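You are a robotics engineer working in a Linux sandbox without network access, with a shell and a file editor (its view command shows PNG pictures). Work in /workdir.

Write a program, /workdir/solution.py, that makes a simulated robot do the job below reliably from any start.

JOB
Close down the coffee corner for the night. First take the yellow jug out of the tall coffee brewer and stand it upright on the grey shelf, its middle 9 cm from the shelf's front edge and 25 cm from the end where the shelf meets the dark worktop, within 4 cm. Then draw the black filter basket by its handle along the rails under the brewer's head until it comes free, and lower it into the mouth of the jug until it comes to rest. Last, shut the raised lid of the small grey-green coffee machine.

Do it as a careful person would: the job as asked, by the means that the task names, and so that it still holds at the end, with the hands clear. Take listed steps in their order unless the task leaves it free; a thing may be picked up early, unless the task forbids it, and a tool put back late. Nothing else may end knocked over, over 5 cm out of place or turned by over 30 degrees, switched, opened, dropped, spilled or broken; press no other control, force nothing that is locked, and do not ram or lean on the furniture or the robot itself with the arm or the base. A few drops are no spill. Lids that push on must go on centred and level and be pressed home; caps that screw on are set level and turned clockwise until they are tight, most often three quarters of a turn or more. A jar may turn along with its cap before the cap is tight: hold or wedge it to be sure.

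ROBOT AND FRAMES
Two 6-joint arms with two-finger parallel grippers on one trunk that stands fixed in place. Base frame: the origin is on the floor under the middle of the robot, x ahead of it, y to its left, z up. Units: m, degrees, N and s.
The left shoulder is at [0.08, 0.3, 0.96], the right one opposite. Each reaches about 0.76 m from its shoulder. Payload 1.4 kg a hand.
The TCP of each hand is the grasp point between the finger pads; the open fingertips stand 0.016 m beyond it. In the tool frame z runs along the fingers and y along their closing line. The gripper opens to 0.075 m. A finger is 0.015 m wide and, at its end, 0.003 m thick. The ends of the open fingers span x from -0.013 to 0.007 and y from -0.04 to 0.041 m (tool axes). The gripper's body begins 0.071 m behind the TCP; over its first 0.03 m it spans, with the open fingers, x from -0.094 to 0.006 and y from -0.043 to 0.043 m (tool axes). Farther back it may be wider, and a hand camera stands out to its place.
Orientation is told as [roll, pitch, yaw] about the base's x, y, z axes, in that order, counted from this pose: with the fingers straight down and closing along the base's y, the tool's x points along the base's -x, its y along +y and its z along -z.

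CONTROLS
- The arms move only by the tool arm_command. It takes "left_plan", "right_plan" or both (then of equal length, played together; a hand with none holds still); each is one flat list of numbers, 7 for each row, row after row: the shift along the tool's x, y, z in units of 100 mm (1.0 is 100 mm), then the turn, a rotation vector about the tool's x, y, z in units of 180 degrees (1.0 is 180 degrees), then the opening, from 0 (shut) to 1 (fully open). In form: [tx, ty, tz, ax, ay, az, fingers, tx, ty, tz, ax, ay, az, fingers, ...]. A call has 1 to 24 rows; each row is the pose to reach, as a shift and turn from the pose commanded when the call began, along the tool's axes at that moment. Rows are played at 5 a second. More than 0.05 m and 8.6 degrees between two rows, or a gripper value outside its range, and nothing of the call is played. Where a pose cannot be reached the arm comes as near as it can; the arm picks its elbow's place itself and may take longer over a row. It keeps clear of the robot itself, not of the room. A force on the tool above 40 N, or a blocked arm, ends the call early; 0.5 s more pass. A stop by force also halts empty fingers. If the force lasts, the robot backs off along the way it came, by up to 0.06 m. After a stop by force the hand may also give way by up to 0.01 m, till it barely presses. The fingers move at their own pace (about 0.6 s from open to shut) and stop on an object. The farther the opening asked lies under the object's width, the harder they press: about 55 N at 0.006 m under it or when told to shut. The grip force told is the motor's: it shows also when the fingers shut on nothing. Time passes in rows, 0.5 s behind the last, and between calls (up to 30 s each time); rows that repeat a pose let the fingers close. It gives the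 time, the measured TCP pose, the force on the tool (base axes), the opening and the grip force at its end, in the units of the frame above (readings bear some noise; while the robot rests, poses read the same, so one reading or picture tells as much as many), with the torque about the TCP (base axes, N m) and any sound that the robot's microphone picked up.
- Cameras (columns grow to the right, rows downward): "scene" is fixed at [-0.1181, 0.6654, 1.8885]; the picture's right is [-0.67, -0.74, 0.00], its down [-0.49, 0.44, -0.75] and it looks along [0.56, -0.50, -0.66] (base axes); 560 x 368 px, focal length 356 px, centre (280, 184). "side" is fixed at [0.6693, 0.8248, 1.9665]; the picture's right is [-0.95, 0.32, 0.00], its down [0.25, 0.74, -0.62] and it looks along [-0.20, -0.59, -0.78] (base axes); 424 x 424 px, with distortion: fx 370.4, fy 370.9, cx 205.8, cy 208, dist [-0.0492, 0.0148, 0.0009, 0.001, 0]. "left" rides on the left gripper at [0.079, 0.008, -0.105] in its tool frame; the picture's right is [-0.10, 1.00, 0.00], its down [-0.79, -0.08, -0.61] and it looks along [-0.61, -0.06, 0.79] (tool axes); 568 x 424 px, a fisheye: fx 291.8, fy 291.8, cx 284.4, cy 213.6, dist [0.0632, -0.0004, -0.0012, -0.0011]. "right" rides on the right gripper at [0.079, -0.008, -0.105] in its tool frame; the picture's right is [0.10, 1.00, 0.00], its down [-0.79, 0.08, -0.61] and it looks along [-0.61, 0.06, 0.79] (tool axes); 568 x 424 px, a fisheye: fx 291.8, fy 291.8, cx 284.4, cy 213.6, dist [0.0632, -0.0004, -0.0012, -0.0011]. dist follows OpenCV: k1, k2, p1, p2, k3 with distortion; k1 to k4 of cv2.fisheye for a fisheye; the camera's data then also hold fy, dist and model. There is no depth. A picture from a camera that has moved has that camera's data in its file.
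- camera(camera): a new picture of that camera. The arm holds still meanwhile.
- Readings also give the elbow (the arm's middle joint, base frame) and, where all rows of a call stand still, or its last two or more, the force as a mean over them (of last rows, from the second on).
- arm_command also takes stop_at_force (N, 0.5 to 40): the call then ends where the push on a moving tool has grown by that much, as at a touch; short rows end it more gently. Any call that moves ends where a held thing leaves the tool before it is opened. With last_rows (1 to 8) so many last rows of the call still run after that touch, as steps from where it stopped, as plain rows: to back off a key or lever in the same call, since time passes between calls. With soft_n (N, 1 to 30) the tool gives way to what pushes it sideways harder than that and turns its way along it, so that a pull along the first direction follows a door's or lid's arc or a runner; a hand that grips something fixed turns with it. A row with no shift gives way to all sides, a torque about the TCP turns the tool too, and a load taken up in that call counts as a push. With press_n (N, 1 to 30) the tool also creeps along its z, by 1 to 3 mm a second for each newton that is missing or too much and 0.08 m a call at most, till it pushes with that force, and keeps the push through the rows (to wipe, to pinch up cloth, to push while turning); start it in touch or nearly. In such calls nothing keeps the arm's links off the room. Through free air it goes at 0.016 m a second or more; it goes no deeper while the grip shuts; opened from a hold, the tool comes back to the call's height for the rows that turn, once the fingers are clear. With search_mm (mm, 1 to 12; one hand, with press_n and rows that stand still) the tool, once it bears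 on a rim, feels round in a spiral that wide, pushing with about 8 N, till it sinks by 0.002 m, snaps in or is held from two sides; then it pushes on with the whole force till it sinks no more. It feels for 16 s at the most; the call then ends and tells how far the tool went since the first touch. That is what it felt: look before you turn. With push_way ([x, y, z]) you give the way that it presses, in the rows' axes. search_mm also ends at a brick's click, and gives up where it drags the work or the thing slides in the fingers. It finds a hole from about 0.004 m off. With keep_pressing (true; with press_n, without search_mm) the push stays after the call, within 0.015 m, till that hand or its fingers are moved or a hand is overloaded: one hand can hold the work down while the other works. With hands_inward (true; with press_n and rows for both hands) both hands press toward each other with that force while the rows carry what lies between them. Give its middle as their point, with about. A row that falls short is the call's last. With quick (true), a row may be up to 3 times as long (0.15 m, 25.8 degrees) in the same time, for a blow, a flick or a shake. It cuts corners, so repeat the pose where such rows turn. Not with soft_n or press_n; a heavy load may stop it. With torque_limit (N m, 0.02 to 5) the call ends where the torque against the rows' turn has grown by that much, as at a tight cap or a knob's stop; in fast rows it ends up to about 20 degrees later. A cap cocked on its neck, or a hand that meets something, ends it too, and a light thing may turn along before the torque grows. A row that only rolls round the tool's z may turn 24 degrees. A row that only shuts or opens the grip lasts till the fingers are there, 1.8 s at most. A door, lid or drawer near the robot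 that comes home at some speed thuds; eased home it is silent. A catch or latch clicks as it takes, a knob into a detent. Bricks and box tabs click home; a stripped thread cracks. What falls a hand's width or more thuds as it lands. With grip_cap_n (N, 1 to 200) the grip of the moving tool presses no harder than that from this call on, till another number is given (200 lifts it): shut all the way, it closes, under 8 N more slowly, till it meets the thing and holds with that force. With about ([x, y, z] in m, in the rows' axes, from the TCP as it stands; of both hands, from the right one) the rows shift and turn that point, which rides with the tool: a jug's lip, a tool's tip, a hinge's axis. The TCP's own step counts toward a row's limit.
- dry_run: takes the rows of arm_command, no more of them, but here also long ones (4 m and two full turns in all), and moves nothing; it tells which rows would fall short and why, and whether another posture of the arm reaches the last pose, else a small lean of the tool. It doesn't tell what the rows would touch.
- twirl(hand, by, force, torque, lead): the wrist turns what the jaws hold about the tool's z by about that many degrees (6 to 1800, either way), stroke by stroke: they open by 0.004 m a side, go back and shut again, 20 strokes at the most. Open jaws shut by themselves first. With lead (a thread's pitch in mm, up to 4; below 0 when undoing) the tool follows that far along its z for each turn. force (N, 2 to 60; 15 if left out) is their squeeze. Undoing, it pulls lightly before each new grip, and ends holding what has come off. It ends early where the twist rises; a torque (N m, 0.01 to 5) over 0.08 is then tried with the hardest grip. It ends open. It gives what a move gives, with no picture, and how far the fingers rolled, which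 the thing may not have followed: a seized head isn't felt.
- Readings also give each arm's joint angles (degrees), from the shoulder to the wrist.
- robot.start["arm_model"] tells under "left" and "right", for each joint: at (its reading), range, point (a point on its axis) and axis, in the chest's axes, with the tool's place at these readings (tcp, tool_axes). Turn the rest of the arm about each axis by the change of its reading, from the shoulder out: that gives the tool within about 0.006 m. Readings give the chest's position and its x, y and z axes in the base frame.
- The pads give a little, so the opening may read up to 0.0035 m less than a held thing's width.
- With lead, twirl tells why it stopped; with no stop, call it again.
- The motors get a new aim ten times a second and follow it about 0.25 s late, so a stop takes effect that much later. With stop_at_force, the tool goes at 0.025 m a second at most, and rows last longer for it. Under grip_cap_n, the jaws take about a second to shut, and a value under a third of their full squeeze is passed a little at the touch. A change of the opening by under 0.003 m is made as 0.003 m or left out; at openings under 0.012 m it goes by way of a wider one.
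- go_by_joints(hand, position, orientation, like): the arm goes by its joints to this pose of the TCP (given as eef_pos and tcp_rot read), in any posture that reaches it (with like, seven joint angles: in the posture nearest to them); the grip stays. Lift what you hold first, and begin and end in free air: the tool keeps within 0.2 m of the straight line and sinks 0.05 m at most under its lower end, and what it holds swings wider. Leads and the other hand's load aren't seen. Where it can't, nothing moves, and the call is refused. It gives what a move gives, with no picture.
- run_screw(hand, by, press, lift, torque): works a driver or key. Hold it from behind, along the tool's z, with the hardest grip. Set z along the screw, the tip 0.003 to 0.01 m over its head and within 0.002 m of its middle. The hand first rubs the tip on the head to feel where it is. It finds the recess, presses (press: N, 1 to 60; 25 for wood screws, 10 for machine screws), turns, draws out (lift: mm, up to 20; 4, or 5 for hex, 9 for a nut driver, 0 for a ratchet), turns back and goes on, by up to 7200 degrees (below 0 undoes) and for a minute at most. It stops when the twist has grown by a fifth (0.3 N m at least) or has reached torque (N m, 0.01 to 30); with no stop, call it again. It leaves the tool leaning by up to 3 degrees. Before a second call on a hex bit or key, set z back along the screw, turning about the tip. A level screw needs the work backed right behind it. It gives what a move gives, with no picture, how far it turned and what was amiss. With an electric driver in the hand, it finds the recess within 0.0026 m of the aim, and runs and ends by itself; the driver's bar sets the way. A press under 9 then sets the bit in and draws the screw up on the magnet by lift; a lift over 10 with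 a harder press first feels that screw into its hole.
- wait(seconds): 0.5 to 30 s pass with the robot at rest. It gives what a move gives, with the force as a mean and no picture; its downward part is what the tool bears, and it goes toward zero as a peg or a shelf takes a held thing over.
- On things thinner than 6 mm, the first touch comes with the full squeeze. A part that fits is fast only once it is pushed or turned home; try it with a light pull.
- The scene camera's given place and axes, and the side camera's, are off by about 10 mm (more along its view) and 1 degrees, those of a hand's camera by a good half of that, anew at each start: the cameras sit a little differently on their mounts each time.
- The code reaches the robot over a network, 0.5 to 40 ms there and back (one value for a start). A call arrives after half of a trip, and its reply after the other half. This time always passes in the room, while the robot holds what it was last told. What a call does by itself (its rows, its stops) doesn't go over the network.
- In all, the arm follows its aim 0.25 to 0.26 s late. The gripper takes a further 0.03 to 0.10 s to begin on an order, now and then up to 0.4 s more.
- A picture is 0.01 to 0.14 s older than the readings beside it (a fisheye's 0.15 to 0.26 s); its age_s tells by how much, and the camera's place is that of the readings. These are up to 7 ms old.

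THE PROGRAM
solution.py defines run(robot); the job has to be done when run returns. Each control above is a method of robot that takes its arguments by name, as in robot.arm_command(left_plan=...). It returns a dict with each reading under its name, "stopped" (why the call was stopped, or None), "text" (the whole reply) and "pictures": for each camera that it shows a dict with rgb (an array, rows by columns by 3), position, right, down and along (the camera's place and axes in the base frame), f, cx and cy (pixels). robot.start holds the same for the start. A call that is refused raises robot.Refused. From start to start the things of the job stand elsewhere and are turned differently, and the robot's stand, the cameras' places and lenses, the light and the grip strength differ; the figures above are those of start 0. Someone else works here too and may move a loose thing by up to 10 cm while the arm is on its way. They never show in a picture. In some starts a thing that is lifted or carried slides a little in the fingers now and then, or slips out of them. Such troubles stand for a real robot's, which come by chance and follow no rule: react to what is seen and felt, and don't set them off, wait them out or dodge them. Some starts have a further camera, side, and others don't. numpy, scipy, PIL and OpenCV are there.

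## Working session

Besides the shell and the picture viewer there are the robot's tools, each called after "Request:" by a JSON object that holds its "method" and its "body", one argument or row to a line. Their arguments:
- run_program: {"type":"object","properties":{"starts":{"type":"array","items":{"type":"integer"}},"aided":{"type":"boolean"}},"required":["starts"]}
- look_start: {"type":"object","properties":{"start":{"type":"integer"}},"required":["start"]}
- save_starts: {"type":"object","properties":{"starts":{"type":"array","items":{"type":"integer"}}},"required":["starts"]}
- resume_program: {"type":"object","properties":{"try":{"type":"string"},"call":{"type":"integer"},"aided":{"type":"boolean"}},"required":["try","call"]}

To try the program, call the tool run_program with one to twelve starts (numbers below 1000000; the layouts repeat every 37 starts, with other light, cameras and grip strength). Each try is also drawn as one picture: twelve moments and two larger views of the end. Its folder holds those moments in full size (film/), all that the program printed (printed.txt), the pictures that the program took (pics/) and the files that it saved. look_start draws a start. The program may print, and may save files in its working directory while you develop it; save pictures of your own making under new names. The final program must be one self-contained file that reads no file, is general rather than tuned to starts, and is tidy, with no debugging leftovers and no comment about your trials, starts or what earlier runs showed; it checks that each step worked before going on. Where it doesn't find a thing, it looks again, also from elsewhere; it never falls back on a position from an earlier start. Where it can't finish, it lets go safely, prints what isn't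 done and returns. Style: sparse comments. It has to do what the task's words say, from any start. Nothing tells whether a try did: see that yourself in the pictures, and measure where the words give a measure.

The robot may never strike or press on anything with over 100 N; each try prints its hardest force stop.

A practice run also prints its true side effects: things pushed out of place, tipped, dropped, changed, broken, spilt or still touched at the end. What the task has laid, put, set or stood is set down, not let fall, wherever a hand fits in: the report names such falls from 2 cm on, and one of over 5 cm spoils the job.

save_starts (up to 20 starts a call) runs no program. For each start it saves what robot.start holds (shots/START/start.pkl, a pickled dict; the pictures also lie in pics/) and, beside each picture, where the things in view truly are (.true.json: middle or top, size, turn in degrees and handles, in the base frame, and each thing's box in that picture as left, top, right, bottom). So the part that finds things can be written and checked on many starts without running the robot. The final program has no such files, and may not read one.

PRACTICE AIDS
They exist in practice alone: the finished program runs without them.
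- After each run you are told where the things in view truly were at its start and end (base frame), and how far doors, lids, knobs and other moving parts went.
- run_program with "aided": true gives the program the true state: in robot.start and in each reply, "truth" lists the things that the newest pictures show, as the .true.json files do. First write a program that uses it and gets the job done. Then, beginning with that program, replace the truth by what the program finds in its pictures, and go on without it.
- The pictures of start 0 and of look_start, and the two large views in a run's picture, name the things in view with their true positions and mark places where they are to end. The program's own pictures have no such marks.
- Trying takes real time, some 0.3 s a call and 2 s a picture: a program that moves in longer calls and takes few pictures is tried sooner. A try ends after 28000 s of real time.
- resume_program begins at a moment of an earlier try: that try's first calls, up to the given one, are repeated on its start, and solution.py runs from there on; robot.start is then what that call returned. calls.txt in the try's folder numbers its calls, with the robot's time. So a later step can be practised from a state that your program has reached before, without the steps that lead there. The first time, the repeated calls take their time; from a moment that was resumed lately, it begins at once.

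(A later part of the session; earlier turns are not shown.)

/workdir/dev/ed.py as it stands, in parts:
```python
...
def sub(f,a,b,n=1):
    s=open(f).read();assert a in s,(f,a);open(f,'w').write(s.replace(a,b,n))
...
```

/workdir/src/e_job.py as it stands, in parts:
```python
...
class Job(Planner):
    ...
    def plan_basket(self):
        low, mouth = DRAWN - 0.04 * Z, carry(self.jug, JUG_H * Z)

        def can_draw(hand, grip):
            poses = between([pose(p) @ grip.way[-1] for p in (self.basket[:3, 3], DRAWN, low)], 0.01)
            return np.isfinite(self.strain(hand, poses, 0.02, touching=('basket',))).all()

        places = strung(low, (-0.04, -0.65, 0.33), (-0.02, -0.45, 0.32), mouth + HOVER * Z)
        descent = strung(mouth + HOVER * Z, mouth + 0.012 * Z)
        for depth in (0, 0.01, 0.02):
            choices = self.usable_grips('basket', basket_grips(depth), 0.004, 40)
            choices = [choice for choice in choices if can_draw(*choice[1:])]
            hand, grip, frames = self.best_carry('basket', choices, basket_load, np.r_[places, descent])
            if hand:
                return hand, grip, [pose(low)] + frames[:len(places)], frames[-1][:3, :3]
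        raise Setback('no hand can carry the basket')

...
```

```bash
cd /workdir; cat src/c_hand.py; cat dev/hook.py dev/dbg.py dev/ed.py
```

```text
from b_see import *

LEANS = np.array([pose(R=rot(sign * axis, angle)) for angle in range(15) for axis in (Z, Y, X) for sign in (1, -1)])


class Hand:
    """One arm. Its readings are off a little; the offset is learnt anew from each look at the corner."""

    def __init__(self, robot, name, origin):
        self.robot, self.name, self.origin = robot, name, origin
        self.side = 1 if name == 'left' else -1
        self.base = np.array([0.06, 0.3 * self.side, 0.96]) - origin
        self.shift, self.turn = np.zeros(3), np.eye(3)
        self.read(robot.start)
        self.aim, self.grip, self.load, self.clicked = self.reading, self.opening, None, False
        self.mount = camera_mount(robot.start['pictures'][name], self.side, self.opening)

    def read(self, reply):
        turn = Rotation.from_euler('xyz', reply[self.name + '_tcp_rot'], degrees=True).as_matrix()
        self.reading = pose(reply[self.name + '_eef_pos'] - self.origin, turn @ DOWN)
        self.opening, self.joints = reply[self.name + '_opening'], reply[self.name + '_joint angles']

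    @property
    def T(self):
        return self.true(self.reading)

    @property
    def held(self):
        return self.T @ self.load.frame

    def near_base(self, azimuth):
        return tool(self.base + 0.26 * heading(azimuth) + 0.19 * Z, azimuth, 50)

    def true(self, reading):
        return pose(reading[:3, 3] + self.shift, self.turn @ reading[:3, :3])

    def as_read(self, T):
        reading = np.array(T)
        reading[..., :3, :3], reading[..., :3, 3] = self.turn.T @ T[..., :3, :3], T[..., :3, 3] - self.shift
        return reading

    def commands(self, poses, load):
        return self.as_read(poses) if load is None else braced(self.base, self.as_read(poses), load)

    def room_left(self, poses, load=None):
        return posture(self.base, self.commands(poses, load))[0]

    def holding_at(self, frame):
        """The tool pose that puts the held thing there, leaning it a little if the arm's limits ask for that."""
        options = pose(frame[:3, 3]) @ LEANS @ pose(R=frame[:3, :3]) @ inverse(self.load.frame)
        return options[np.argmax(self.room_left(options, self.load) > 2)]

    def balls(self, poses, opening):
        """The fingers, and the rest of the arm, as balls."""
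        arm = arm_balls(posture(self.base + self.shift, poses)[1])
        return placed(poses, finger_balls(opening)), np.concatenate([placed(poses, palm_balls(opening)), arm], 1)

    def play(self, aims):
        for first in range(0, len(aims), 24):
            rows = inverse(self.aim) @ aims[first:first + 24]
            plan = np.c_[10 * rows[:, :3, 3], Rotation.from_matrix(rows[:, :3, :3]).as_rotvec() / np.pi,
                         np.full(len(rows), min(self.grip / FULL_OPENING, 1))]
            try:
                reply = self.robot.arm_command(**{self.name + '_plan': plan.ravel().tolist()})
            except self.robot.Refused as refusal:
                raise Setback(f'the {self.name} arm would not move ({refusal})')
            self.read(reply)
            self.clicked |= 'click' in reply['text']
            self.aim = aims[first:first + 24][-1]
            trouble = reply['stopped'] or 'out of reach' in reply['text'] and 'at the end of its reach'
            if trouble:
                only_sagged = self.load and 'blocked;' in trouble and gap(self.reading, self.aim)[0] < 0.075
                self.renew_aim()
                if not only_sagged:
                    raise Setback(f'the {self.name} arm came to a halt ({trouble})')

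    def renew_aim(self):
        """Rows count from the commanded pose, which a stop changes; so a known one is commanded outright."""
        self.aim = self.commands(self.T[None], self.load)[0]
        turn = Rotation.from_matrix(self.aim[:3, :3] @ DOWN).as_euler('xyz', degrees=True)
        with contextlib.suppress(self.robot.Refused):
            self.read(self.robot.go_by_joints(hand=self.name, position=(self.aim[:3, 3] + self.origin).tolist(),
                                              orientation=turn.tolist(), like=list(self.joints)))

    def command(self, way, step=0.02, turn=5, rest=2):
        aims = between([self.aim, *way], step, turn)
        self.play(np.concatenate([aims] + [aims[-1:]] * rest))

    def move(self, *way, **pace):
        self.command(self.commands(np.array(way), self.load), **pace)

    def confirm(self, target):
        distance, angle = gap(self.T, target)
        if distance > 0.04 or angle > 9:
            raise Setback(f'the {self.name} hand is held up')

    def settle(self, target, within=0.002):
        """Works off the friction and sag that keep the tool from its target."""
        wanted = self.as_read(target)
        for _ in range(2):
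            self.confirm(target)
            distance, angle = gap(self.reading, wanted)
            shift, turn = (wanted - self.reading)[:3, 3], wanted[:3, :3] @ self.reading[:3, :3].T
            aim = pose(self.aim[:3, 3] + shift, turn @ self.aim[:3, :3])
            if (distance < within and angle < 500 * within) or gap(aim, self.reading)[0] > 0.045:
                return
            self.command([aim])

        self.grip = opening
        self.play(np.array([self.aim] * 4))

    def holds(self, grip):
        return self.grip == 0 and grip.width[0] < self.opening < grip.width[1]

    def look(self):
        view = Camera(self.robot.camera(camera=self.name)['pictures'][self.name], self.mount)
        for part in hand_parts(self.side, self.opening):
            view.blot(part)
        return view.at(self.T @ self.mount)

    def align(self, view, shape, spread=(0.007, 0.03)):
        """Learns the readings' offset from where the corner shows; gives the match and the corrected view."""
        match, fitted = locate(shape, view, view.grey, np.repeat(spread, 3), self.T[:3, 3])
        if match < 0.4:
            return match, view
        T = fitted.T @ inverse(self.mount)
        self.shift, self.turn = T[:3, 3] - self.reading[:3, 3], T[:3, :3] @ self.reading[:3, :3].T
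        return match, fitted
import time,traceback
_run=run
KEEP=True
def _wrap(cls,name,after=None,before=None):
    f=getattr(cls,name)
    def g(s,*a,**k):
        if before: before(s,*a,**k)
        try: r=f(s,*a,**k)
        except Setback as e:
            if cls is Job: log('  !!',name,e)
            raise
        if after: after(s,r,*a,**k)
        return r
    setattr(cls,name,g)
def _lagtell(h,r,way,**k):
    w=getattr(h,'_want',None);h._want=None
    tell(h,('err '+str(np.round(1000*(h.T[:3,3]-w[:3,3]),1))+' %.1f'%gap(h.T,w)[1]) if w is not None else 'trim')
_wrap(Hand,'command',_lagtell)
_wrap(Hand,'move',before=lambda h,*w,**k:setattr(h,'_want',w[-1]))
_wrap(Hand,'set_grip',lambda h,r,o:tell(h,'grip %.3f'%o))
def _al(h,r,view,shape,*a):
    log(h.robot.n,'align',h.name,round(r[0],2),offs(h))
    if KEEP: keep(h.robot,'al_'+h.name,r[1],(shape,np.eye(4),'grey'),hand=h.T,reading=h.reading,mount=h.mount,origin=h.origin)
_wrap(Hand,'align',_al)
_fit=fit
def fit(shape,view,image,frame,spread,about):
    q,J=_fit(shape,view,image,frame,spread,about);jug=image is view.gold
    log(SPY.n,'  fit','jug' if jug else 'basket',round(q,2),jstr(J),'| was',frame[:3,3],'|',true_of(SPY,jug))
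    if KEEP: keep(SPY,'jug' if jug else 'basket',view,(shape,J,'gold' if jug else 'grey'),prior=frame,fit=J,spread=spread,about=about)
    return q,J
_lid=fit_lid
def fit_lid(view,e):
    a=_lid(view,e);log(SPY.n,'  lid',a,'expected',e);return a
def _gd(h,g,F):
    T=F@g.way[-1];return f"{h.name} {g.part} az,dip {ang(T)} roll {T[2,1]:.1f} G {g.way[-1][:3,3]}"
_wrap(Job,'plan_jug',lambda j,r:print('PLAN',_gd(r[0],r[1],j.jug),'-> yaw',round(bearing(r[2][-1][:3,0]))))
_wrap(Job,'plan_basket',lambda j,r:print('PLAN',_gd(r[0],r[1],j.basket),'-> yaw',round(bearing(r[3][:,0]))))
_wrap(Job,'survey',lambda j,r:print('SURVEY',j.jug[:2,3],round(bearing(j.jug[:3,0])),true_of(SPY,1)))
_wrap(Job,'press',lambda j,r,h,T,F:(print if h.clicked else log)('F',F,h.clicked,np.round(1000*(h.T[:3,3]-T[:3,3])),ang(T)))
for _n in [n for n in vars(Job) if n in('grasp','set_down','let_go','move_jug','move_basket','shut_lid','park','get_bearings','lower_basket','draw_basket','watch_jug')]:
    _wrap(Job,_n,before=lambda j,*a,_n=_n,**k:log('--',_n,'t',SPY.last.get('time_s')))
def _save(j,*a,**k):
    for h in j.hands: h.robot=None
    pickle.dump([[{k:(tuple(v) if isinstance(v,Load) else v) for k,v in vars(h).items()} for h in j.hands],{k:v for k,v in vars(j).items() if k not in('hands','busy','robot')},j.busy and j.busy.name],open(f'state{SPY.n:03d}.pkl','wb'))
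    for h in j.hands: h.robot=SPY
for _n in('move_jug','move_basket','shut_lid','survey'): _wrap(Job,_n,before=_save)
def restore(path):
    hs,d,busy=pickle.load(open('/workdir/runs/'+path,'rb'));j=Job.__new__(Job);vars(j).update(d);j.hands=[];j.robot=SPY
    for v in hs:
        h=Hand.__new__(Hand);vars(h).update(v);h.robot=SPY;h.load=h.load and Load(*h.load);j.hands.append(h)
    j.busy=next((h for h in j.hands if h.name==busy),None);SPY.n=int(path[-7:-4]);return j
def run(robot):
    global SPY
    SPY=Spy(robot)
    try: (globals().get('test') or _run)(SPY)
    except Exception: print(traceback.format_exc()[-900:])
_wrap(Hand,'renew_aim',lambda h,r:tell(h,'renewed '+str(h.robot.last.get('stopped'))))
import pickle,builtins
LOG=open('log.txt','w',buffering=1)
def log(*a): builtins.print(*a,file=LOG)
def print(*a,**k): log(*a);builtins.print(*a)
np.set_printoptions(precision=3,suppress=True,linewidth=160)
class Spy:
    def __init__(s,robot): s.r=robot;s.start=robot.start;s.Refused=robot.Refused;s.truth={};s.n=0;s.last=robot.start;s.note(robot.start)
    def note(s,r):
        for t in r.get('truth',None) or []: s.truth[t['name']]=t
        if 'left_eef_pos' in r: s.last=r
    def __getattr__(s,k):
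        def f(**kw):
            r=getattr(s.r,k)(**kw);s.note(r);s.n+=1
            if r.get('stopped') or 'out of reach' in r['text']: print('  STOP',s.n,r.get('stopped') or r['text'].split('time_s')[0][:200])
            if 'sound' in r['text'] or 'heard' in r['text']: (log if 'click' in r['text'] else print)('  SOUND',s.n,[l for l in r['text'].split('\n') if 'sound' in l or 'heard' in l])
            return r
        return f
def ang(T): return np.round([bearing(T[:3,2]),-np.degrees(np.arcsin(T[2,2]))],1)
def tell(h,tag=''):
    log(h.robot.n,tag,h.name,'p',h.T[:3,3],'az,dip',ang(h.T),'lag',np.round(1000*(h.reading[:3,3]-h.aim[:3,3]),1),'F',h.robot.last[h.name+'_force'],'open',h.opening,h.robot.last[h.name+'_grasp_force'])
def offs(h): return f'shift {np.round(1000*h.shift,1)} turn {np.round(Rotation.from_matrix(h.turn).as_rotvec(degrees=True),1)}'
def jstr(J): return f'{J[:3,3]} yaw {bearing(J[:3,0]):.1f} tilt {tilt(J):.1f} toward {bearing(J[:3,2]):.0f}'
def true_origin(robot): return np.array(robot.truth['coffee shelf']['top'])+[-.11,.37,0] if 'coffee pad machine' not in robot.truth else np.array(robot.truth['coffee pad machine']['centre'])-[0.207,-0.588,0.135]
def true_of(robot,jug):
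    j=robot.truth.get('yellow coffee jug' if jug else 'mesh filter basket')
    if not j: return ''
    c=np.array(j['centre'])-true_origin(robot)-(.026*heading(j['yaw'])+.095*Z if jug else -.042*heading(j['yaw']+90)-.028*Z)
    return f"truth {c} yaw {j['yaw']+(0 if jug else 90)} tilt {j['tilt']}"
def drawn(view,shapes,k=2):
    im=cv2.resize((255*(view.rgb[...,::-1]/255.)**.7).astype(np.uint8),None,fx=k,fy=k,interpolation=cv2.INTER_CUBIC)
    for shape,frame,image in shapes:
        P,uv,nn,sh=shape.seen(view.within(frame))
        if not len(P): continue
        off,w=find_edges(getattr(view,image),uv,nn,sh,2)
        for u,n,o,ww in zip(uv*k,nn,off,w):
            t=np.array([-n[1],n[0]])*1.5*k
            cv2.line(im,tuple((u-t).astype(int)),tuple((u+t).astype(int)),(0,255,0) if ww>.3 and abs(o)<1 else (0,0,255),1,cv2.LINE_AA)
    cs,_=cv2.findContours(view.blind,cv2.RETR_LIST,cv2.CHAIN_APPROX_SIMPLE);cv2.drawContours(im,[c*k for c in cs],-1,(255,128,0),1)
    return im[::-1,::-1].copy() if view.fisheye else im
def keep(robot,tag,view,*shapes,**extra):
    cv2.imwrite(f'v{robot.n:03d}_{tag}.jpg',drawn(view,shapes))
    pickle.dump(dict(rgb=view.rgb,T=view.T,blind=np.packbits(view.blind),focal=view.focal,centre=view.centre,dist=view.dist,fisheye=view.fisheye,truth=robot.truth,**extra),open(f'v{robot.n:03d}_{tag}.pkl','wb'))
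A,B,C,D,E=['/workdir/src/'+f for f in('a_geo.py','b_see.py','c_hand.py','d_plan.py','e_job.py')]
def sub(f,a,b,n=1):
    s=open(f).read();assert a in s,(f,a);open(f,'w').write(s.replace(a,b,n))
def cut(f,a,b,new):
    s=open(f).read();i=s.index(a);j=s.index(b,i) if b else len(s);open(f,'w').write(s[:i]+new+s[j:])
```

```bash
cd /workdir; cat src/b_see.py; cat dev/t10.py dev/t7.py
```

```text
from a_geo import *


class Camera:
    def __init__(self, picture, T=None):
        self.rgb = np.asarray(picture['rgb'])
        self.focal = np.array([picture['f'], picture.get('fy', picture['f'])])
        self.centre = np.array([picture['cx'], picture['cy']])
        self.fisheye = picture.get('model') == 'fisheye'
        self.dist = np.array(picture.get('dist', [0] * 5), float)
        axes = Rotation.from_matrix(np.array([picture['right'], picture['down'], picture['along']]).T).as_matrix()
        self.T = pose(picture['position'], axes) if T is None else T
        self.blind = np.zeros(self.rgb.shape[:2], np.uint8)
        red, green, blue = cv2.split(cv2.GaussianBlur(self.rgb.astype(np.float32), (0, 0), 0.7))
        self.grey = (red + green + blue) / 3
        self.gold = np.maximum(np.minimum(red, 1.5 * green) - 1.6 * blue, 0)
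        self.purity = self.gold / (red + 25)
        self.yellow = np.clip((self.purity - 0.25) / 0.2, 0, 1)

    @property
    def eye(self):
        return self.T[:3, 3]

    def at(self, T):
        other = copy.copy(self)
        other.T = T
        return other

    def within(self, frame):
        return self.at(inverse(frame) @ self.T)

    def nudged(self, step, about):
        return self.at(pose(about + step[:3], Rotation.from_rotvec(step[3:]).as_matrix()) @ pose(-about) @ self.T)

    def project(self, points):
        q, k = (points - self.eye) @ self.T[:3, :3], self.dist
        if self.fisheye:
            r = np.hypot(q[..., 0], q[..., 1]) + 1e-12
            angle = np.arctan2(r, q[..., 2])
            a2 = np.minimum(angle, 1.4) ** 2
            xy = q[..., :2] * (angle * (1 + a2 * (k[0] + a2 * (k[1] + a2 * (k[2] + a2 * k[3])))) / r)[..., None]
        else:
            x, y = np.moveaxis(q[..., :2] / np.maximum(q[..., 2:], 1e-3), -1, 0)
            r2 = np.minimum(x * x + y * y, 1.5)
            g = 1 + r2 * (k[0] + r2 * (k[1] + r2 * k[4]))
            xy = np.stack([x * g + 2 * k[2] * x * y + k[3] * (r2 + 2 * x * x),
                           y * g + k[2] * (r2 + 2 * y * y) + 2 * k[3] * x * y], -1)
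        return xy * self.focal + self.centre

    def pick(self, image, uv):
        rows, columns = (np.clip(uv[..., 1 - k], 0, image.shape[k] - 1).astype(int) for k in (0, 1))
        return image[rows, columns]

    def shows(self, uv):
        return np.all((uv > 3) & (uv < np.array(self.blind.shape[::-1]) - 4), -1) & (self.pick(self.blind, uv) == 0)

    def blot(self, corners):
        """Takes a convex body out of what the picture is trusted for."""
        share = np.linspace(0, 1, 7)[:, None, None, None]
        points = (corners[:, None] * share + corners[None] * (1 - share)).reshape(-1, 3)
        points = points[unit(points - self.eye) @ self.T[:3, 2] > 0.1]
        if len(points):
            hull = cv2.convexHull(self.project(points).astype(np.int32))
            self.blind = self.blind.copy()
            cv2.fillConvexPoly(self.blind, hull, 1)
            cv2.polylines(self.blind, [hull], True, 1, 8)

    def sensitivity(self, points, about):
        uv = self.project(points)
        return np.stack([(self.nudged(1e-4 * e, about).project(points) - uv) / 1e-4 for e in np.eye(6)], -1)


class Shape:
    """Edges to look for in a picture, with the solids that hide them. Shade is 1 for light, -1 for dark, 0 for either.

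    Of a plain shape, which is all of one colour, only the silhouette counts.
    """
    CORNER, MARK, LEFT, RIGHT = range(4)

    def __init__(self, step, plain=False):
        self.step, self.plain = step, plain
        self.edges, self.boxes, self.drums, self.screen = np.zeros((0, 15)), [], [], None

    def add(self, points, along, a, b, radius, shade, kind):
        columns = [np.broadcast_to(v, points.shape) for v in (points, along, a, b)]
        columns += [np.broadcast_to(v, len(points)) for v in (radius, shade, kind)]
        self.edges = np.r_[self.edges, np.column_stack(columns)]

    def shares(self, length):
        count = max(2, round(length / self.step))
        return (np.arange(count) + 0.5) / count

    def line(self, p, q, a, shade, b=None, radius=0, sparse=1):
        p, q = np.array(p, float), np.array(q, float)
        points = p + (q - p) * self.shares(norm(q - p) / sparse)[:, None]
        self.add(points, unit(q - p), a, a if b is None else b, radius, shade, self.MARK if b is None else self.CORNER)

    def rod(self, p, q, radius, shade):
        points = p + np.subtract(q, p) * self.shares(norm(np.subtract(q, p)))[:, None]
        for kind in (self.LEFT, self.RIGHT):
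            self.add(points, unit(np.subtract(q, p)), 0, 0, radius, shade, kind)

    def block(self, lo, hi, frame=np.eye(4), inset=0.0015):
        self.boxes.append((inverse(frame), np.add(lo, inset), np.subtract(hi, inset)))

    def box(self, lo, hi, shade, radius=0, frame=np.eye(4)):
        centre, half, R = carry(frame, np.add(lo, hi) / 2), np.subtract(hi, lo) / 2 - radius, frame[:3, :3]
        for i, u, v in itertools.product(range(3), (-1, 1), (-1, 1)):
            j, k = (i + 1) % 3, (i + 2) % 3
            middle, along = centre + u * half[j] * R[:, j] + v * half[k] * R[:, k], half[i] * R[:, i]
            if half[i] > 0.004:
                self.line(middle - along, middle + along, u * R[:, j], shade, v * R[:, k], radius)
        self.block(lo, hi, frame, 0.0015 + 0.3 * radius)

    def ring(self, centre, size, axis, shade, face=None, radius=0, facing=None):
        angles = 2 * np.pi * self.shares(max(2 * np.pi * size, 12 * self.step))[:, None]
        first = unit(np.cross(axis, [0.1, 1, 0.2]))
        out = np.cos(angles) * first + np.sin(angles) * np.cross(axis, first)
        a = out if facing is None else facing
        self.add(centre + (size - radius) * out, np.cross(axis, out), a, a if face is None else face, radius, shade,
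                 self.MARK if face is None else self.CORNER)

    def drum(self, x, y, z0, z1, r0, r1, shade, foot=False, top=False, radius=0):
        share = self.shares(z1 - z0)
        axis = [x, y, z0] + (z1 - z0) * share[:, None] * Z
        for kind in (self.LEFT, self.RIGHT):
            self.add(axis, Z, (r1 - r0) / (z1 - z0) * X, 0, r0 + (r1 - r0) * share, shade, kind)
        if foot:
            self.ring((x, y, z0 + radius), r0, Z, shade, -Z, radius)
        if top:
            self.ring((x, y, z1 - radius), r1, Z, shade, Z, radius)
        self.drums.append((x, y, z0 + 0.002 + 0.6 * radius, z1 - 0.002, r0 - 0.002, r1 - 0.002))

    def behind(self, jug=None, basket=None):
        """Lets the jug and the basket, at these poses, hide a part of the shape."""
        self.screen = Shape(1)
        if jug is not None:
            x, y, z = carry(jug, JUG_H * Z)
            self.screen.drums.append((x, y, z - JUG_H, z + 0.003, JUG_R + 0.004, JUG_R + 0.004))
        if basket is not None:
            x, y, z = basket[:3, 3]
            self.screen.drums.append((x, y, z - 0.074, z + 0.016, 0.032, 0.069))
            for box in (HANDLE_BOX, EARS_BOX):
                self.screen.block(*box, basket, -0.003)
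        return self

    def hidden(self, eye, points):
        ray = points - eye
        reach, hidden = np.inf if self.plain else 1 - 0.004 / norm(ray), np.zeros(ray.shape[:-1], bool)
        for frame, lo, hi in self.boxes:
            start, d = carry(frame, eye), ray @ frame[:3, :3].T + 1e-12
            t0, t1 = (lo - start) / d, (hi - start) / d
            enter, leave = np.minimum(t0, t1).max(-1), np.maximum(t0, t1).min(-1)
            hidden |= (enter < leave) & (leave > 0) & (enter < reach)
        for x, y, z0, z1, r0, r1 in self.drums:
            start, flat, rise = eye[:2] - [x, y], ray[..., :2], ray[..., 2] + 1e-12
            t0, t1 = (z0 - eye[2]) / rise, (z1 - eye[2]) / rise
            enter, leave = np.maximum(np.minimum(t0, t1), 0), np.minimum(np.maximum(t0, t1), reach)
            t = np.clip(-(flat @ start) / (dot(flat, flat) + 1e-12), enter, leave)
            radius = r0 + (r1 - r0) * (eye[2] + t * rise - z0) / (z1 - z0)
            hidden |= (enter < leave) & (norm(start + t[..., None] * flat) < radius)
        return hidden | self.screen.hidden(eye, points) if self.screen else hidden

    def seen(self, camera):
        """The visible outline: points, their pixels, outward normals in the picture and shades."""
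        core, along, a, b = np.split(self.edges[:, :12], 4, 1)
        radius, shade, kind = self.edges[:, 12:].T
        ray, curved = core - camera.eye, kind >= self.LEFT
        out = unit(np.cross(along, ray))
        out *= np.where(curved, np.where(kind == self.LEFT, 1, -1), np.sign(dot(out, a + b)))[:, None]
        flat = ray - dot(ray, along)[:, None] * along
        lean = np.clip(radius / (norm(flat) + 1e-9), 0, 0.9)[:, None]
        out = out * np.sqrt(1 - lean ** 2) - unit(flat) * lean
        points, along = core + radius[:, None] * out, along + (curved * a[:, 0])[:, None] * out
        uv = camera.project(points)
        tangent = camera.project(points + 0.002 * along) - uv
        normal = unit(tangent[:, ::-1] * [-1, 1])
        normal *= np.sign(dot(normal, camera.project(points + 0.002 * out) - uv))[:, None]
        good = (kind != self.CORNER) | ((dot(out, a) > 0) & (dot(out, b) > 0))
        good &= camera.shows(uv) & (unit(ray) @ camera.T[:3, 2] > 0.3)
        good &= norm(tangent) * norm(ray) > 0.0005 * camera.focal[0]
        good[good] = ~self.hidden(camera.eye, points[good])
        return points[good], uv[good], normal[good], shade[good]


def find_edges(image, uv, normal, shade, reach):
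    """Along each normal, how far off the likeliest edge is and how clear it is."""
    steps = np.arange(-reach - 2, reach + 3)
    profile = 0
    for aside in (-1.5, 0, 1.5):
        grid = uv[:, None] + steps[:, None] * normal[:, None] + aside * normal[:, None, ::-1] * [-1, 1] - 0.5
        u, v = np.moveaxis(grid.astype(np.float32), -1, 0)
        profile = profile + cv2.remap(image, u, v, cv2.INTER_LINEAR, borderMode=cv2.BORDER_REPLICATE) / 3
    drop = profile[:, :-2] - profile[:, 2:]
    drop = np.where(shade[:, None] == 0, abs(drop), drop * shade[:, None])
    contrast = drop[:, 1:-1] / (profile[:, 2:-2] + 25)
    peak = (drop[:, 1:-1] >= drop[:, :-2]) & (drop[:, 1:-1] > drop[:, 2:])
    score = np.where(peak, np.tanh(contrast / 0.25), 0) * np.exp(-0.5 * (steps[2:-2] / (0.8 * reach)) ** 2)
    row, best = np.arange(len(uv)), score.argmax(1)
    a, b, c = (drop[row, best + k] for k in range(3))
    offset = steps[best + 2] + np.clip(0.5 * (a - c) / np.minimum(a - 2 * b + c, -1e-6), -0.5, 0.5)
    return offset, np.where(score[row, best] > 0, np.clip((contrast[row, best] - 0.04) / 0.16, 0, 1), 0)


def edge_maps(image, blur):
    gx, gy = cv2.Sobel(image, cv2.CV_32F, 1, 0) / 4, cv2.Sobel(image, cv2.CV_32F, 0, 1) / 4
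    slope = np.hypot(gx, gy) + 1e-6
    strength, maps = np.clip((slope / (image + 25) - 0.04) / 0.2, 0, 1), []
    for angle in np.arange(16) * np.pi / 8:
        facing = np.clip((-gx * float(np.cos(angle)) - gy * float(np.sin(angle))) / slope, 0, 1)
        thick = cv2.dilate(strength * np.where(facing > 0.6, facing, 0) ** 12, np.ones((blur, blur), np.uint8))
        maps.append(cv2.GaussianBlur(thick, (0, 0), blur / 2 + 0.3))
    maps = np.array(maps)
    return np.concatenate([maps, np.maximum(maps[:8], maps[8:])])


def edge_support(maps, uv, normal, shade):
    k = np.round(bearing(normal) / 22.5).astype(int)
    k = np.where(shade == 0, 16 + k % 8, (k + 8 * (shade < 0)) % 16)
    u, v = np.clip(uv[..., 0], 0, maps.shape[2] - 1).astype(int), np.clip(uv[..., 1], 0, maps.shape[1] - 1).astype(int)
    return maps[k, v, u].mean(-1)


def snap(shape, camera, image, spread, about, step=np.zeros(6), reaches=(6, 4, 3, 2, 2)):
    """Moves the camera till the shape's outline lies on the image's edges; gives the match (0 to 1) and the camera."""
    for reach in reaches:
        moved = camera.nudged(step, about)
        points, uv, normal, shade = shape.seen(moved)
        if len(points) < 12:
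            return 0, camera
        offset, weight = find_edges(image, uv, normal, shade, reach)
        if image is camera.gold:  # a gleam may bleach the colour out of an edge
            place, clear = find_edges(camera.grey, uv, normal, 0 * shade, reach)
            clear *= 0.7 * np.max([camera.pick(camera.yellow, uv - depth * normal) for depth in (5, 15, 30)], 0)
            offset, weight = np.where(weight < clear, (place, clear), (offset, weight))
        J, change = np.einsum('ni,nij->nj', normal, moved.sensitivity(points, about + step[:3])), np.zeros(6)
        for _ in range(5):
            w = 0.25 * weight / (1 + ((offset - J @ change) / (0.3 * reach)) ** 2)
            stiffness = J.T @ (J * w[:, None]) + np.diag(spread ** -2)
            change = np.linalg.solve(stiffness, J.T @ (w * offset) - step / spread ** 2)
        step = step + change
    return np.mean(weight * np.exp(-0.5 * ((offset - J @ change) / 0.8) ** 2)), camera.nudged(step, about)


def locate(shape, camera, image, spread, about, tries=4):
    """As snap, after a search through the given spread of shifts and turns."""
    spread, outline = np.array(spread, float), shape.seen(camera)
    if len(outline[0]) < 20:
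        return 0, camera
    points, uv, normal, shade = (column[::len(column) // 250 + 1] for column in outline)
    J, random = camera.sensitivity(points, about), np.random.default_rng(0)
    metric = np.einsum('nia,nib->ab', J, J) / len(points)
    steps = np.r_[np.zeros((1, 6)), 1.3 * spread * random.normal(size=(6000, 6))]
    maps = {blur: edge_maps(image, blur) for blur in (9, 5, 3)}
    for blur, keep in ((9, 150), (9, 100), (5, 60), (5, 40), (3, 40)):
        moved = uv + (steps @ J.reshape(-1, 6).T).reshape(len(steps), -1, 2)
        cost = 0.002 * dot(steps / spread, steps / spread) - edge_support(maps[blur], moved, normal, shade)
        best = steps[np.argsort(cost)[:keep]]
        scatter = np.linalg.cholesky(inverse(metric * 6 / blur ** 2 + np.diag((0.7 * spread) ** -2)))
        steps = np.repeat(best, 2000 // keep, 0)
        steps = np.r_[best, steps + random.normal(size=steps.shape) @ scatter.T]
    starts = []
    for step in best:
        if all((step - other) @ metric @ (step - other) > 9 for other in starts):
            starts.append(step)
    return max((snap(shape, camera, image, spread, about, step) for step in starts[:tries]), key=lambda fit: fit[0])


def corner_shape(lid, basket_in):
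    s, b, m = Shape(0.012), BREWER_Y, MACHINE_Y
    s.line((0.409, WALL_Y, 0.599), (0.409, 1, 0.599), Z, -1, sparse=3)
    s.line((0.015, WALL_Y, 0.599), (0.409, WALL_Y, 0.599), Z, -1, sparse=2)
    s.line((0.015, WALL_Y, 0), (0.015, WALL_Y, 0.599), -X, -1, sparse=2)
    s.block((0, -1.46, -1), (0.5, WALL_Y, 2), inset=0.003)
    s.line((0, 0, 0), (0.409, 0, 0), -Y, -1)
    s.line((0, WALL_Y, 0), (0, 0, 0), Z, 0, sparse=2)
    s.line((0, WALL_Y, -0.017), (0, 0, -0.017), -Z, 0, sparse=2)

    s.box(*centred(b, 0.0276, 0.38, 0.0978, 0, 0.029), -1, 0.004)
    s.box(*centred(b, 0.221, 0.38, 0.0984, 0.029, 0.43), 1, 0.003)
    s.box(*centred(b, 0.0357, 0.38, 0.0988, 0.43, 0.4483), 0, 0.002)
    s.box(*centred(b, 0.049, 0.38, 0.1009, 0.4483, 0.5447), 0, 0.003)
    s.box(*centred(b, 0.0297, 0.049, 0.1, 0.453, 0.5437), -1, 0.005)
    s.block(*centred(b, 0.036, 0.38, 0.1, 0.44, 0.555))
    s.line((0.0357, b - 0.099, 0.43), (0.0357, b + 0.099, 0.43), -Z, 1)
    s.line((0.0357, b - 0.099, 0.4483), (0.0357, b + 0.099, 0.4483), Z, 1)
    s.ring((0.021, b - 0.062, 0.492), 0.011, X, 1)
    for sign in (1, -1):
        s.box(*centred(b + sign * 0.0847, 0.05, 0.221, 0.0148, 0.4033, 0.4035), 0)
        s.line((0.05, b + sign * 0.07, 0.4033), (0.05, b + sign * 0.0994, 0.4033), -Z, 1)
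        s.line((0.05, b + sign * 0.0994, 0.4033), (0.05, b + sign * 0.0994, 0.43), sign * Y, 1)
        s.line((0.0746, m + sign * 0.0579, 0.0213), (0.186, m + sign * 0.0579, 0.0213), sign * Y, -1)
        s.line((0.19, m + sign * 0.0519, 0.03), (0.19, m + sign * 0.0519, 0.165), sign * Y, -1)
    if basket_in:
        s.drum(*BASKET_HOME[:2], 0.33, 0.4, 0.0295, 0.059, -1, foot=True)
        s.block(*HANDLE_BOX, pose(BASKET_HOME), 0)

    s.box(*centred(m, 0.0816, 0.2118, 0.0689, 0.1653, 0.2537), 1, 0.012)
    s.box(*centred(m, 0.19, 0.2605, 0.0681, 0.02, 0.2684), 1, 0.012)
    s.box(*centred(m, 0.0692, 0.35, 0.0744, 0, 0.0196), 1, 0.007)
    s.line((0.19, m - 0.052, 0.0297), (0.19, m + 0.052, 0.0297), -Z, -1)
    s.ring((0.073, m, 0.2), 0.0116, X, 1)
    s.box(*LID_BOX, -1, 0.007, lid_pose(lid))

    x, y = AIRPOT[:2]
    s.drum(x, y, 0, 0.0237, 0.0753, 0.0753, -1, foot=True)
    s.drum(x, y, 0.0237, 0.2644, 0.075, 0.075, 0)
    s.drum(x, y, 0.2644, 0.338, 0.0753, 0.0753, -1)
    s.drum(x, y, 0.338, 0.3677, 0.0753, 0.046, -1)
    s.drum(x, y, 0.3677, 0.4057, 0.0346, 0.0346, -1, top=True, radius=0.006)
    s.ring((x, y, 0.0237), 0.0753, Z, -1, facing=Z)
    s.ring((x, y, 0.2644), 0.0753, Z, -1, facing=-Z)
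    s.drum(*KITCHEN_ROLL[:2], 0, 0.2537, 0.0514, 0.0514, 1, foot=True, top=True)
    return s


def finger_shape(side, opening):
    s = Shape(0.003)
    for sign in (1, -1):
        def at(x, y, z):
            return x, sign * (y + opening / 2) + 0.001, z
        plated = sign == side
        wide, knee, heel = (0.021, -0.0515, -0.0683) if plated else (0.023, -0.0545, -0.0624)
        outer = [at(0.0058, 0.0016, 0.016), at(0.0074, 0.0059, -0.0146), at(0.0074, wide, knee), at(0.0074, wide, heel)]
        inner = [at(0.0058, 0, 0.016), at(-0.0088, 0, 0.0155), at(-0.0473, 0, -0.0416)]
        for points, out in ((outer, sign * Y), (inner, -sign * Y - X)):
            for p, q in zip(points, points[1:]):
                s.line(p, q, out, -1)
        if plated:
            s.line(at(0.0074, -0.016, -0.0643), at(0.0074, -0.03, -0.0643), Z, -1)
        else:
            s.line(at(0.0074, wide, heel), at(-0.0176, wide, heel), -Z, -1)
    return s


def hand_parts(side, opening):
    """Convex parts of a gripper, as corners in its tool frame."""
    middle = [(0.007, 0.0065, -0.015), (-0.028, 0, -0.015), (0.007, 0, -0.015)]
    tip = [(0.007, 0, 0.016), (0.007, 0.002, 0.016), (-0.009, 0, 0.016), (-0.009, 0.002, 0.016)]
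    root = [(0.007, 0.022, -0.052), (0.007, 0.022, -0.07), (0.007, 0, -0.07), (-0.06, 0, -0.06), (-0.06, 0.022, -0.07)]
    carriage = list(itertools.product((0.008, -0.02), (-0.038, 0.022), (-0.064, -0.08)))
    parts = [(np.array(part) + opening / 2 * Y) * [1, sign, 1]
             for sign in (1, -1) for part in (middle + tip, middle + root)]
    return parts + [(np.array(carriage) + opening / 2 * Y) * [1, side, 1],
                    np.array(list(itertools.product((0.008, -0.09), (-0.046, 0.046), (-0.072, -0.11))))]


def camera_mount(picture, side, opening):
    """Where a hand's camera really sits, from the outline of the fingers in its picture."""
    along = unit(np.array([-0.609, -0.06 * side, 0.791]))
    down = unit(np.cross(along, [-0.098 * side, 0.995, 0]))
    camera = Camera(picture, pose((0.079, 0.008 * side, -0.105), np.array([np.cross(down, along), down, along]).T))
    return locate(finger_shape(side, opening), camera, camera.grey, [0.005] * 3 + [0.009] * 3, camera.eye)[1].T


def find_corner(camera, around, span):
    """The match, and the room's origin in the base frame as this camera sees it."""
    shape, steps = corner_shape(60, True), np.arange(-span, span + 0.001, 0.015)
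    origins = around + np.array(list(itertools.product(steps[abs(steps) < 0.16], steps, [0])))
    points, _, normal, shade = shape.seen(camera.within(pose(around)))
    support = edge_support(edge_maps(camera.grey, 9), camera.project(points + origins[:, None]), normal, shade)
    starts = []
    for origin in origins[np.argsort(-support)]:
        if len(starts) < 3 and all(norm(origin - other) > 0.04 for other in starts):
            starts.append(origin)
    middle, fits = np.array([0.1, -0.65, 0.2]), []
    for origin in starts:
        view = camera.within(pose(origin))
        match, view = locate(shape, view, view.grey, [0.015] * 6, view.eye, 2)
        fits.append((match, carry(camera.T @ inverse(view.T), middle) - middle))
    return max(fits, key=lambda fit: fit[0])


def jug_shape(loop):
    s = Shape(0.005, plain=True)
    s.drum(0, 0, 0.01, JUG_H, JUG_R, JUG_R, 1, top=True, radius=0.001)
    s.ring((0, 0, 0.008), JUG_R, Z, 1, -Z, 0.008)
    if loop:
        s.drum(LOOP_R, 0, LOOP_LOW + 0.004, LOOP_HIGH - 0.004, BAR_R, BAR_R, 1)
        for z in (LOOP_LOW, LOOP_HIGH):
            s.rod((JUG_R + 0.003, 0, z), (LOOP_R - 0.01, 0, z), BAR_R, 1)
            s.block((JUG_R, -0.005, z - 0.005), (LOOP_R, 0.005, z + 0.005), inset=0)
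    return s


def ground(points):
    on_plate = (abs(points[..., 1] - BREWER_Y) < 0.1) & (points[..., 0] > 0.027)
    return PLATE_Z * on_plate


def spot_jug(view, around, span):
    """The likeliest place of the standing jug near a given one."""
    steps = np.arange(-span, span + 0.001, 0.006)
    feet = around + np.array(list(itertools.product(steps[abs(steps) < 0.16], steps, [0])))
    feet[:, 2] = ground(feet)
    feet = feet[feet[:, 0] > 0]
    away = unit((feet - view.eye) * [1, 1, 0])
    lean = np.clip(JUG_R / norm((feet - view.eye)[:, :2]), 0, 0.9)[:, None]
    rim = feet + JUG_H * Z + np.sign(view.eye[2] - JUG_H - feet[:, 2:]) * JUG_R * away
    probes = [(feet - JUG_R * away, -Z), (rim, Z)] * 2
    for sign, height in itertools.product((1, -1), (0.03, 0.08, 0.13, 0.18)):
        out = sign * np.cross(Z, away) * np.sqrt(1 - lean ** 2) - lean * away
        probes.append((feet + JUG_R * out + height * Z, out))
    score = 0
    for (edge, out), depth in itertools.product(probes, (0.007, 0.018)):
        inner, outer = view.project(edge - depth * out), view.project(edge + depth * out)
        usable = view.shows(inner) & view.shows(outer)
        score = score + usable * view.pick(view.yellow, inner) * (1 - view.pick(view.yellow, outer)) / (2 * len(probes))
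    return feet[score.argmax()]


def cross_bearings(sightings):
    """The place that agrees best with some (view, place) pairs, each of which is vague along its line of sight."""
    total, weighted = 0, 0
    for view, place in sightings:
        ray = (place - view.eye) * [1, 1, 0]
        weight = (np.eye(3) - 0.93 * np.outer(unit(ray), unit(ray))) / norm(ray) ** 3
        total, weighted = total + weight, weighted + weight @ place
    return np.linalg.solve(total, weighted)


def basket_shape(free):
    """In its rails, the basket's rim and ears do not stand out from the brewer's dark underside."""
    s = Shape(0.004, plain=True)
    s.drum(0, 0, -0.071, 0.013 * free, 0.0295, 0.065 if free else 0.0595, -1, foot=True, top=free)
    s.box(*HANDLE_BOX, 0, 0.003)
    (x0, y0, z0), (x1, y1, z1) = EARS_BOX
    for ear in (((x0, y0, z0), (x1, -0.064, z1)), ((x0, 0.064, z0), (x1, y1, z1))):
        if free:
            s.box(*ear, -1)
        else:
            s.block(*ear)
    return s


def fit(shape, view, image, frame, spread, about):
    """The match, and the pose near the given one at which a thing's outline lies on the image's edges."""
    match, fitted = locate(shape, view.within(frame), image, spread, about, 2)
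    return match, view.T @ inverse(fitted.T)


def fit_jug(view, jug, spread, loop=False, about=JUG_H / 2 * Z, basket=None):
    shape = jug_shape(loop).behind(basket=None if basket is None else inverse(jug) @ basket)
    return fit(shape, view, view.gold, jug, spread, about)


def fit_basket(view, basket, spread, free=True, about=np.zeros(3), jug=None):
    shape = basket_shape(free).behind(jug=None if jug is None else inverse(basket) @ jug)
    return fit(shape, view, view.grey, basket, spread, about)


def fit_lid(view, expected):
    """Whether the lid shows, and its angle: the expected one unless another fits the picture clearly better."""
    angles, maps, scores = np.r_[expected, 0:96:2], edge_maps(view.grey, 3), []
    for angle in angles:
        shape = Shape(0.005, plain=True)
        shape.box(*LID_BOX, -1, 0.007, lid_pose(angle))
        _, uv, normal, shade = shape.seen(view)
        scores.append(len(uv) and len(uv) * (edge_support(maps, uv, normal, shade) - 0.25))
    return max(scores) > 6, angles[np.argmax(scores)] if max(scores) > scores[0] + 6 else expected


YAWS = np.arange(-180, 180, 3)


def loop_votes(view, foot, room):
    """For each turn of the jug, how well a handle there would fit thin yellow bars beside the body."""
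    spots = [(LOOP_R, 0, z) for z in np.linspace(LOOP_LOW + 0.005, LOOP_HIGH - 0.005, 8)]
    spots += [(x, 0, z) for z in (LOOP_LOW, LOOP_HIGH) for x in (0.08, 0.09, 0.1)]
    points = foot + np.array([spots @ rot(Z, yaw).T for yaw in YAWS])
    across = unit(np.cross(Z, foot - view.eye))
    outward = np.sign((points - foot) @ across)[..., None] * across
    outward[:, 8:11], outward[:, 11:] = -Z, Z
    body = Shape(1, plain=True)
    body.drums.append((*foot - 0.003 * Z, foot[2] + JUG_H + 0.003, JUG_R + 0.005, JUG_R + 0.005))
    uv, next_to = view.project(points), view.project(points + 0.018 * outward)
    usable = view.shows(uv) & ~body.hidden(view.eye, points) & ~room.hidden(view.eye, points)
    contrast = np.clip((view.pick(view.purity, uv) - view.pick(view.purity, next_to)) / 0.2, 0, 1)
    votes = np.sum(usable * (2 * np.minimum(view.pick(view.yellow, uv), contrast) - 1), 1)
    return votes - np.clip(votes, 0, 3)  # a few yellow spots may be a mirror image


def loop_bearing(votes):
    """Where the handle points: the middle of the best turns, which span the far side if it is hidden."""
    smooth = np.convolve(np.pad(votes, 2, 'wrap'), np.ones(5) / 5, 'valid')
    best = smooth > smooth.max() - 0.5
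    runs = [np.cumprod(np.roll(best, -first)).sum() for first in range(len(YAWS))]
    return YAWS[np.argmax(runs)] + 1.5 * (max(runs) - 1)
import sys,pickle,glob,numpy as np
sys.path.insert(0,'/tmp');import old_sol,new_sol
def loadv(M,f):
    d=pickle.load(open(f,'rb'));T=d['T']
    pic=dict(rgb=d['rgb'],f=d['focal'][0],fy=d['focal'][1],cx=d['centre'][0],cy=d['centre'][1],model='fisheye',dist=d['dist'],position=T[:3,3],right=T[:3,0],down=T[:3,1],along=T[:3,2])
    v=M.Camera(pic,T);v.blind=np.unpackbits(d['blind'])[:v.blind.size].reshape(v.blind.shape);return v,d
class R:
    Refused=KeyError
    def __init__(s,n): s.start=pickle.load(open(f'/workdir/shots/{n}/start.pkl','rb'))
def probe(M):
    out=[]
    for n,yaw in ((0,-77),(4,0),(18,59),(21,150)):
        j=M.Job(R(n));out+=[j.hands[0].origin,j.hands[0].mount,j.hands[1].mount]
        j.note_jug(np.array([.11,-.79,0]),yaw)
        out+=[T for h,T in j.vantages(j.jug[:3,3])]
        h,g,fr=j.plan_jug();out+=[np.array(fr),np.array(g.way),g.merit]
        out+=j.route(h,j.jug@g.way[0])
        j.note_jug(M.JUG_GOAL,100);h,g,fr,t=j.plan_basket();out+=[np.array(fr),t,j.lid_way(h,10),h.commands(np.array(fr)@g.way[-1],M.basket_load(g.way[-1]))]
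    for f in sorted(glob.glob('/workdir/runs/035_start152/v*_al_*.pkl'))[:8]:
        v,d=loadv(M,f);m,c=M.locate(M.corner_shape(60,True),v,v.grey,[.007]*3+[.03]*3,d['hand'][:3,3]);out+=[m,c.T,M.spot_jug(v,np.array([.12,-.8,0]),.2),M.fit_lid(v,60)[1]]
    for f in sorted(glob.glob('/workdir/runs/035_start152/v*_jug.pkl'))[:8]:
        v,d=loadv(M,f);out+=M.fit_jug(v,d['prior'],d['spread'],True,d['about']);out.append(M.loop_votes(v,d['prior'][:3,3],M.corner_shape(60,False)))
    return out
a,b=probe(old_sol),probe(new_sol);print(len(a),len(b),max(np.abs(np.array(x)-np.array(y)).max() for x,y in zip(a,b)))
from st2 import *
import e_job
from e_job import *
from multiprocessing import Pool
def one(a):
    s,(o,J,yaw)=a
    P=Job.__new__(Job);Planner.__init__(P,[fake('left',o),fake('right',o)]);P.busy=P.lodged=None;out=[];P.jug=J
    try:
        while P.jug_error()>.02 and len(out)<6:
            h,g,fr=P.plan_jug();T=P.jug@np.array(g.way)
            c=P.leeway(h,between([T[0],*T],.02),g.opening,touching=('jug',))[1].min()
            L=P.jug_load(g.way[-1]);r,gp=P.leeway(h,np.array(fr)@g.way[-1],.02,L)
            out.append('%s%s%d(%.0f,%.0f,%.0f)'%(h.name[0],g.part[0],wrap(bearing(g.way[-1][:3,2])-180) if g.part=='loop' else 0,1000*c,1000*gp.min(),r.min()))
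            P.jug=fr[-1].copy();P.jug[2,3]=ground(P.jug[:3,3])
    except Setback as e: out.append('!!')
    return '%d:'%s+'+'.join(out)
print('  '.join(Pool(2).map(one,list(enumerate(layouts())))))
```

```bash
cd /workdir/dev; python - <<'E'
from ed import *
sub(E,"for depth in (0, 0.01, 0.02):","for depth in (0, 0.01, 0.02, 0.03):")
E
time python t14.py 50; python t15.py
```

```text
    0     0 FAIL 0/50 lid 0 t 0.9 [('l 0/-15/0 x119', 35), ('l -60/0/1 x123', 11), ('l 0/-20/0 x119', 3), ('l 0/-10/0 x119', 1)]
    0 -0.05 FAIL 0/50 lid 0 t 0.9 [('r 0/-15/0 x119', 19), ('r 0/-20/0 x119', 18), ('r 0/-10/0 x119', 12), ('r 0/-5/0 x119', 1)]
    0  -0.1 FAIL 0/50 lid 0 t 0.8 [('r 0/-5/0 x119', 28), ('r 0/0/0 x119', 15), ('r 0/-10/0 x119', 4), ('r 0/5/0 x119', 3)]
    0 -0.15 FAIL 0/50 lid 0 t 0.9 [('r 0/5/0 x119', 45), ('r 0/0/0 x119', 4), ('r 0/-5/0 x119', 1)]
-0.05 -0.15 FAIL 6/50 lid 0 t 0.4 [('r 0/0/-1 x123', 18), ('r 0/15/0 x119', 10), ('FAIL', 6), ('r 0/10/0 x119', 6), ('r 0/10/0 x99', 4), ('r 0/15/0 x99', 3), ('r 10/0/1 x123', 1)]
    0  -0.2 FAIL 0/50 lid 0 t 0.9 [('r 0/5/0 x119', 48), ('r 0/10/0 x119', 2)]
dy -.05
  d0.00 l az -60 dip   0 roll  1 draw room 27@14/19 gap 26 sc 3.5 cost 0.6 carry room 25@24 gap 10@24
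  d0.00 l az -50 dip   0 roll  1 draw room 27@14/19 gap 26 sc 3.3 cost 0.6 carry room 25@0 gap 10@24
  d0.00 l az -40 dip   0 roll  1 draw room 27@14/19 gap 25 sc 3.0 cost 0.6 carry room 25@0 gap 10@24
  d0.00 r az   0 dip -15 roll  0 draw room 35@14/19 gap 25 sc 5.4 cost 0.6 carry room 19@20 gap 10@24
  d0.00 r az   0 dip -10 roll  0 draw room 33@14/19 gap 25 sc 5.6 cost 0.9 carry room 10@20 gap 10@24
  d0.00 r az   0 dip -20 roll  0 draw room 37@14/19 gap 25 sc 5.2 cost 0.5 carry room 26@20 gap 10@24
dy -.05
  d0.00 l az -60 dip   0 roll  1 draw room 27@14/19 gap 26 sc 3.5 cost 0.6 carry room 25@0 gap 10@24
  d0.00 l az -50 dip   0 roll  1 draw room 23@0/19 gap 26 sc 2.9 cost 0.6 carry room 25@0 gap 10@24
  d0.00 l az -30 dip   0 roll -1 draw room 29@0/19 gap 23 sc 2.7 cost 0.5 carry room 25@20 gap 10@24
  d0.00 r az   0 dip -10 roll  0 draw room 29@14/19 gap 25 sc 5.6 cost 0.8 carry room 11@20 gap 10@24
  d0.00 r az   0 dip -15 roll  0 draw room 30@14/19 gap 25 sc 5.4 cost 0.6 carry room 19@20 gap 10@24
  d0.00 r az   0 dip -20 roll  0 draw room 32@14/19 gap 25 sc 5.2 cost 0.6 carry room 24@20 gap 10@24
FAIL (array([ 0.006,  0.01 , -0.012]), array([ 5.688, -1.073, -0.739]))
  d0.01 r az   0 dip  20 roll  0 draw room 8@15/20 gap 18 sc 3.0 cost inf 
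  d0.01 r az   0 dip  15 roll  0 draw room 5@15/20 gap 19 sc 4.0 cost inf 
  d0.02 r az   0 dip  15 roll  0 draw room 10@14/19 gap 12 sc 2.6 cost inf 
  d0.02 r az   0 dip  10 roll  0 draw room 6@14/19 gap 13 sc 3.3 cost inf 
FAIL (array([ 0.01 ,  0.011, -0.012]), array([4.559, 2.277, 1.186]))
  d0.01 r az   0 dip  20 roll  0 draw room 5@15/20 gap 18 sc 3.4 cost inf 
  d0.01 r az   0 dip  15 roll  0 draw room 1@15/20 gap 19 sc 4.0 cost inf 
  d0.02 r az   0 dip  15 roll  0 draw room 6@14/19 gap 12 sc 2.6 cost inf 
  d0.02 r az   0 dip  10 roll  0 draw room 3@14/19 gap 13 sc 3.3 cost inf 
FAIL (array([ 0.022,  0.005, -0.029]), array([ 9.878,  1.783, -0.204]))
  d0.01 r az   0 dip  20 roll  0 draw room -0@15/20 gap -1000 sc 2.9 cost inf 
  d0.01 r az   0 dip  15 roll  0 draw room -1@15/20 gap -1000 sc 4.0 cost inf 
  d0.02 r az   0 dip  15 roll  0 draw room 3@14/19 gap 12 sc 2.6 cost inf 
  d0.02 r az   0 dip  10 roll  0 draw room -0@14/19 gap -1000 sc 3.3 cost inf 
FAIL (array([ 0.014, -0.002, -0.021]), array([-2.076,  3.262,  1.311]))
  d0.01 r az   0 dip  20 roll  0 draw room 3@15/20 gap 18 sc 3.3 cost inf 
  d0.01 r az   0 dip  15 roll  0 draw room -0@15/20 gap -1000 sc 4.0 cost 1.8 carry room 6@0 gap 10@24
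  d0.02 r az   0 dip  15 roll  0 draw room 4@14/19 gap 12 sc 2.6 cost 1.2 carry room 9@0 gap 10@24
  d0.02 r az   0 dip  10 roll  0 draw room 1@14/19 gap 13 sc 3.3 cost 1.4 carry room 13@1 gap 10@24
real	2m14.194s
user	3m40.446s
sys	0m13.490s
```

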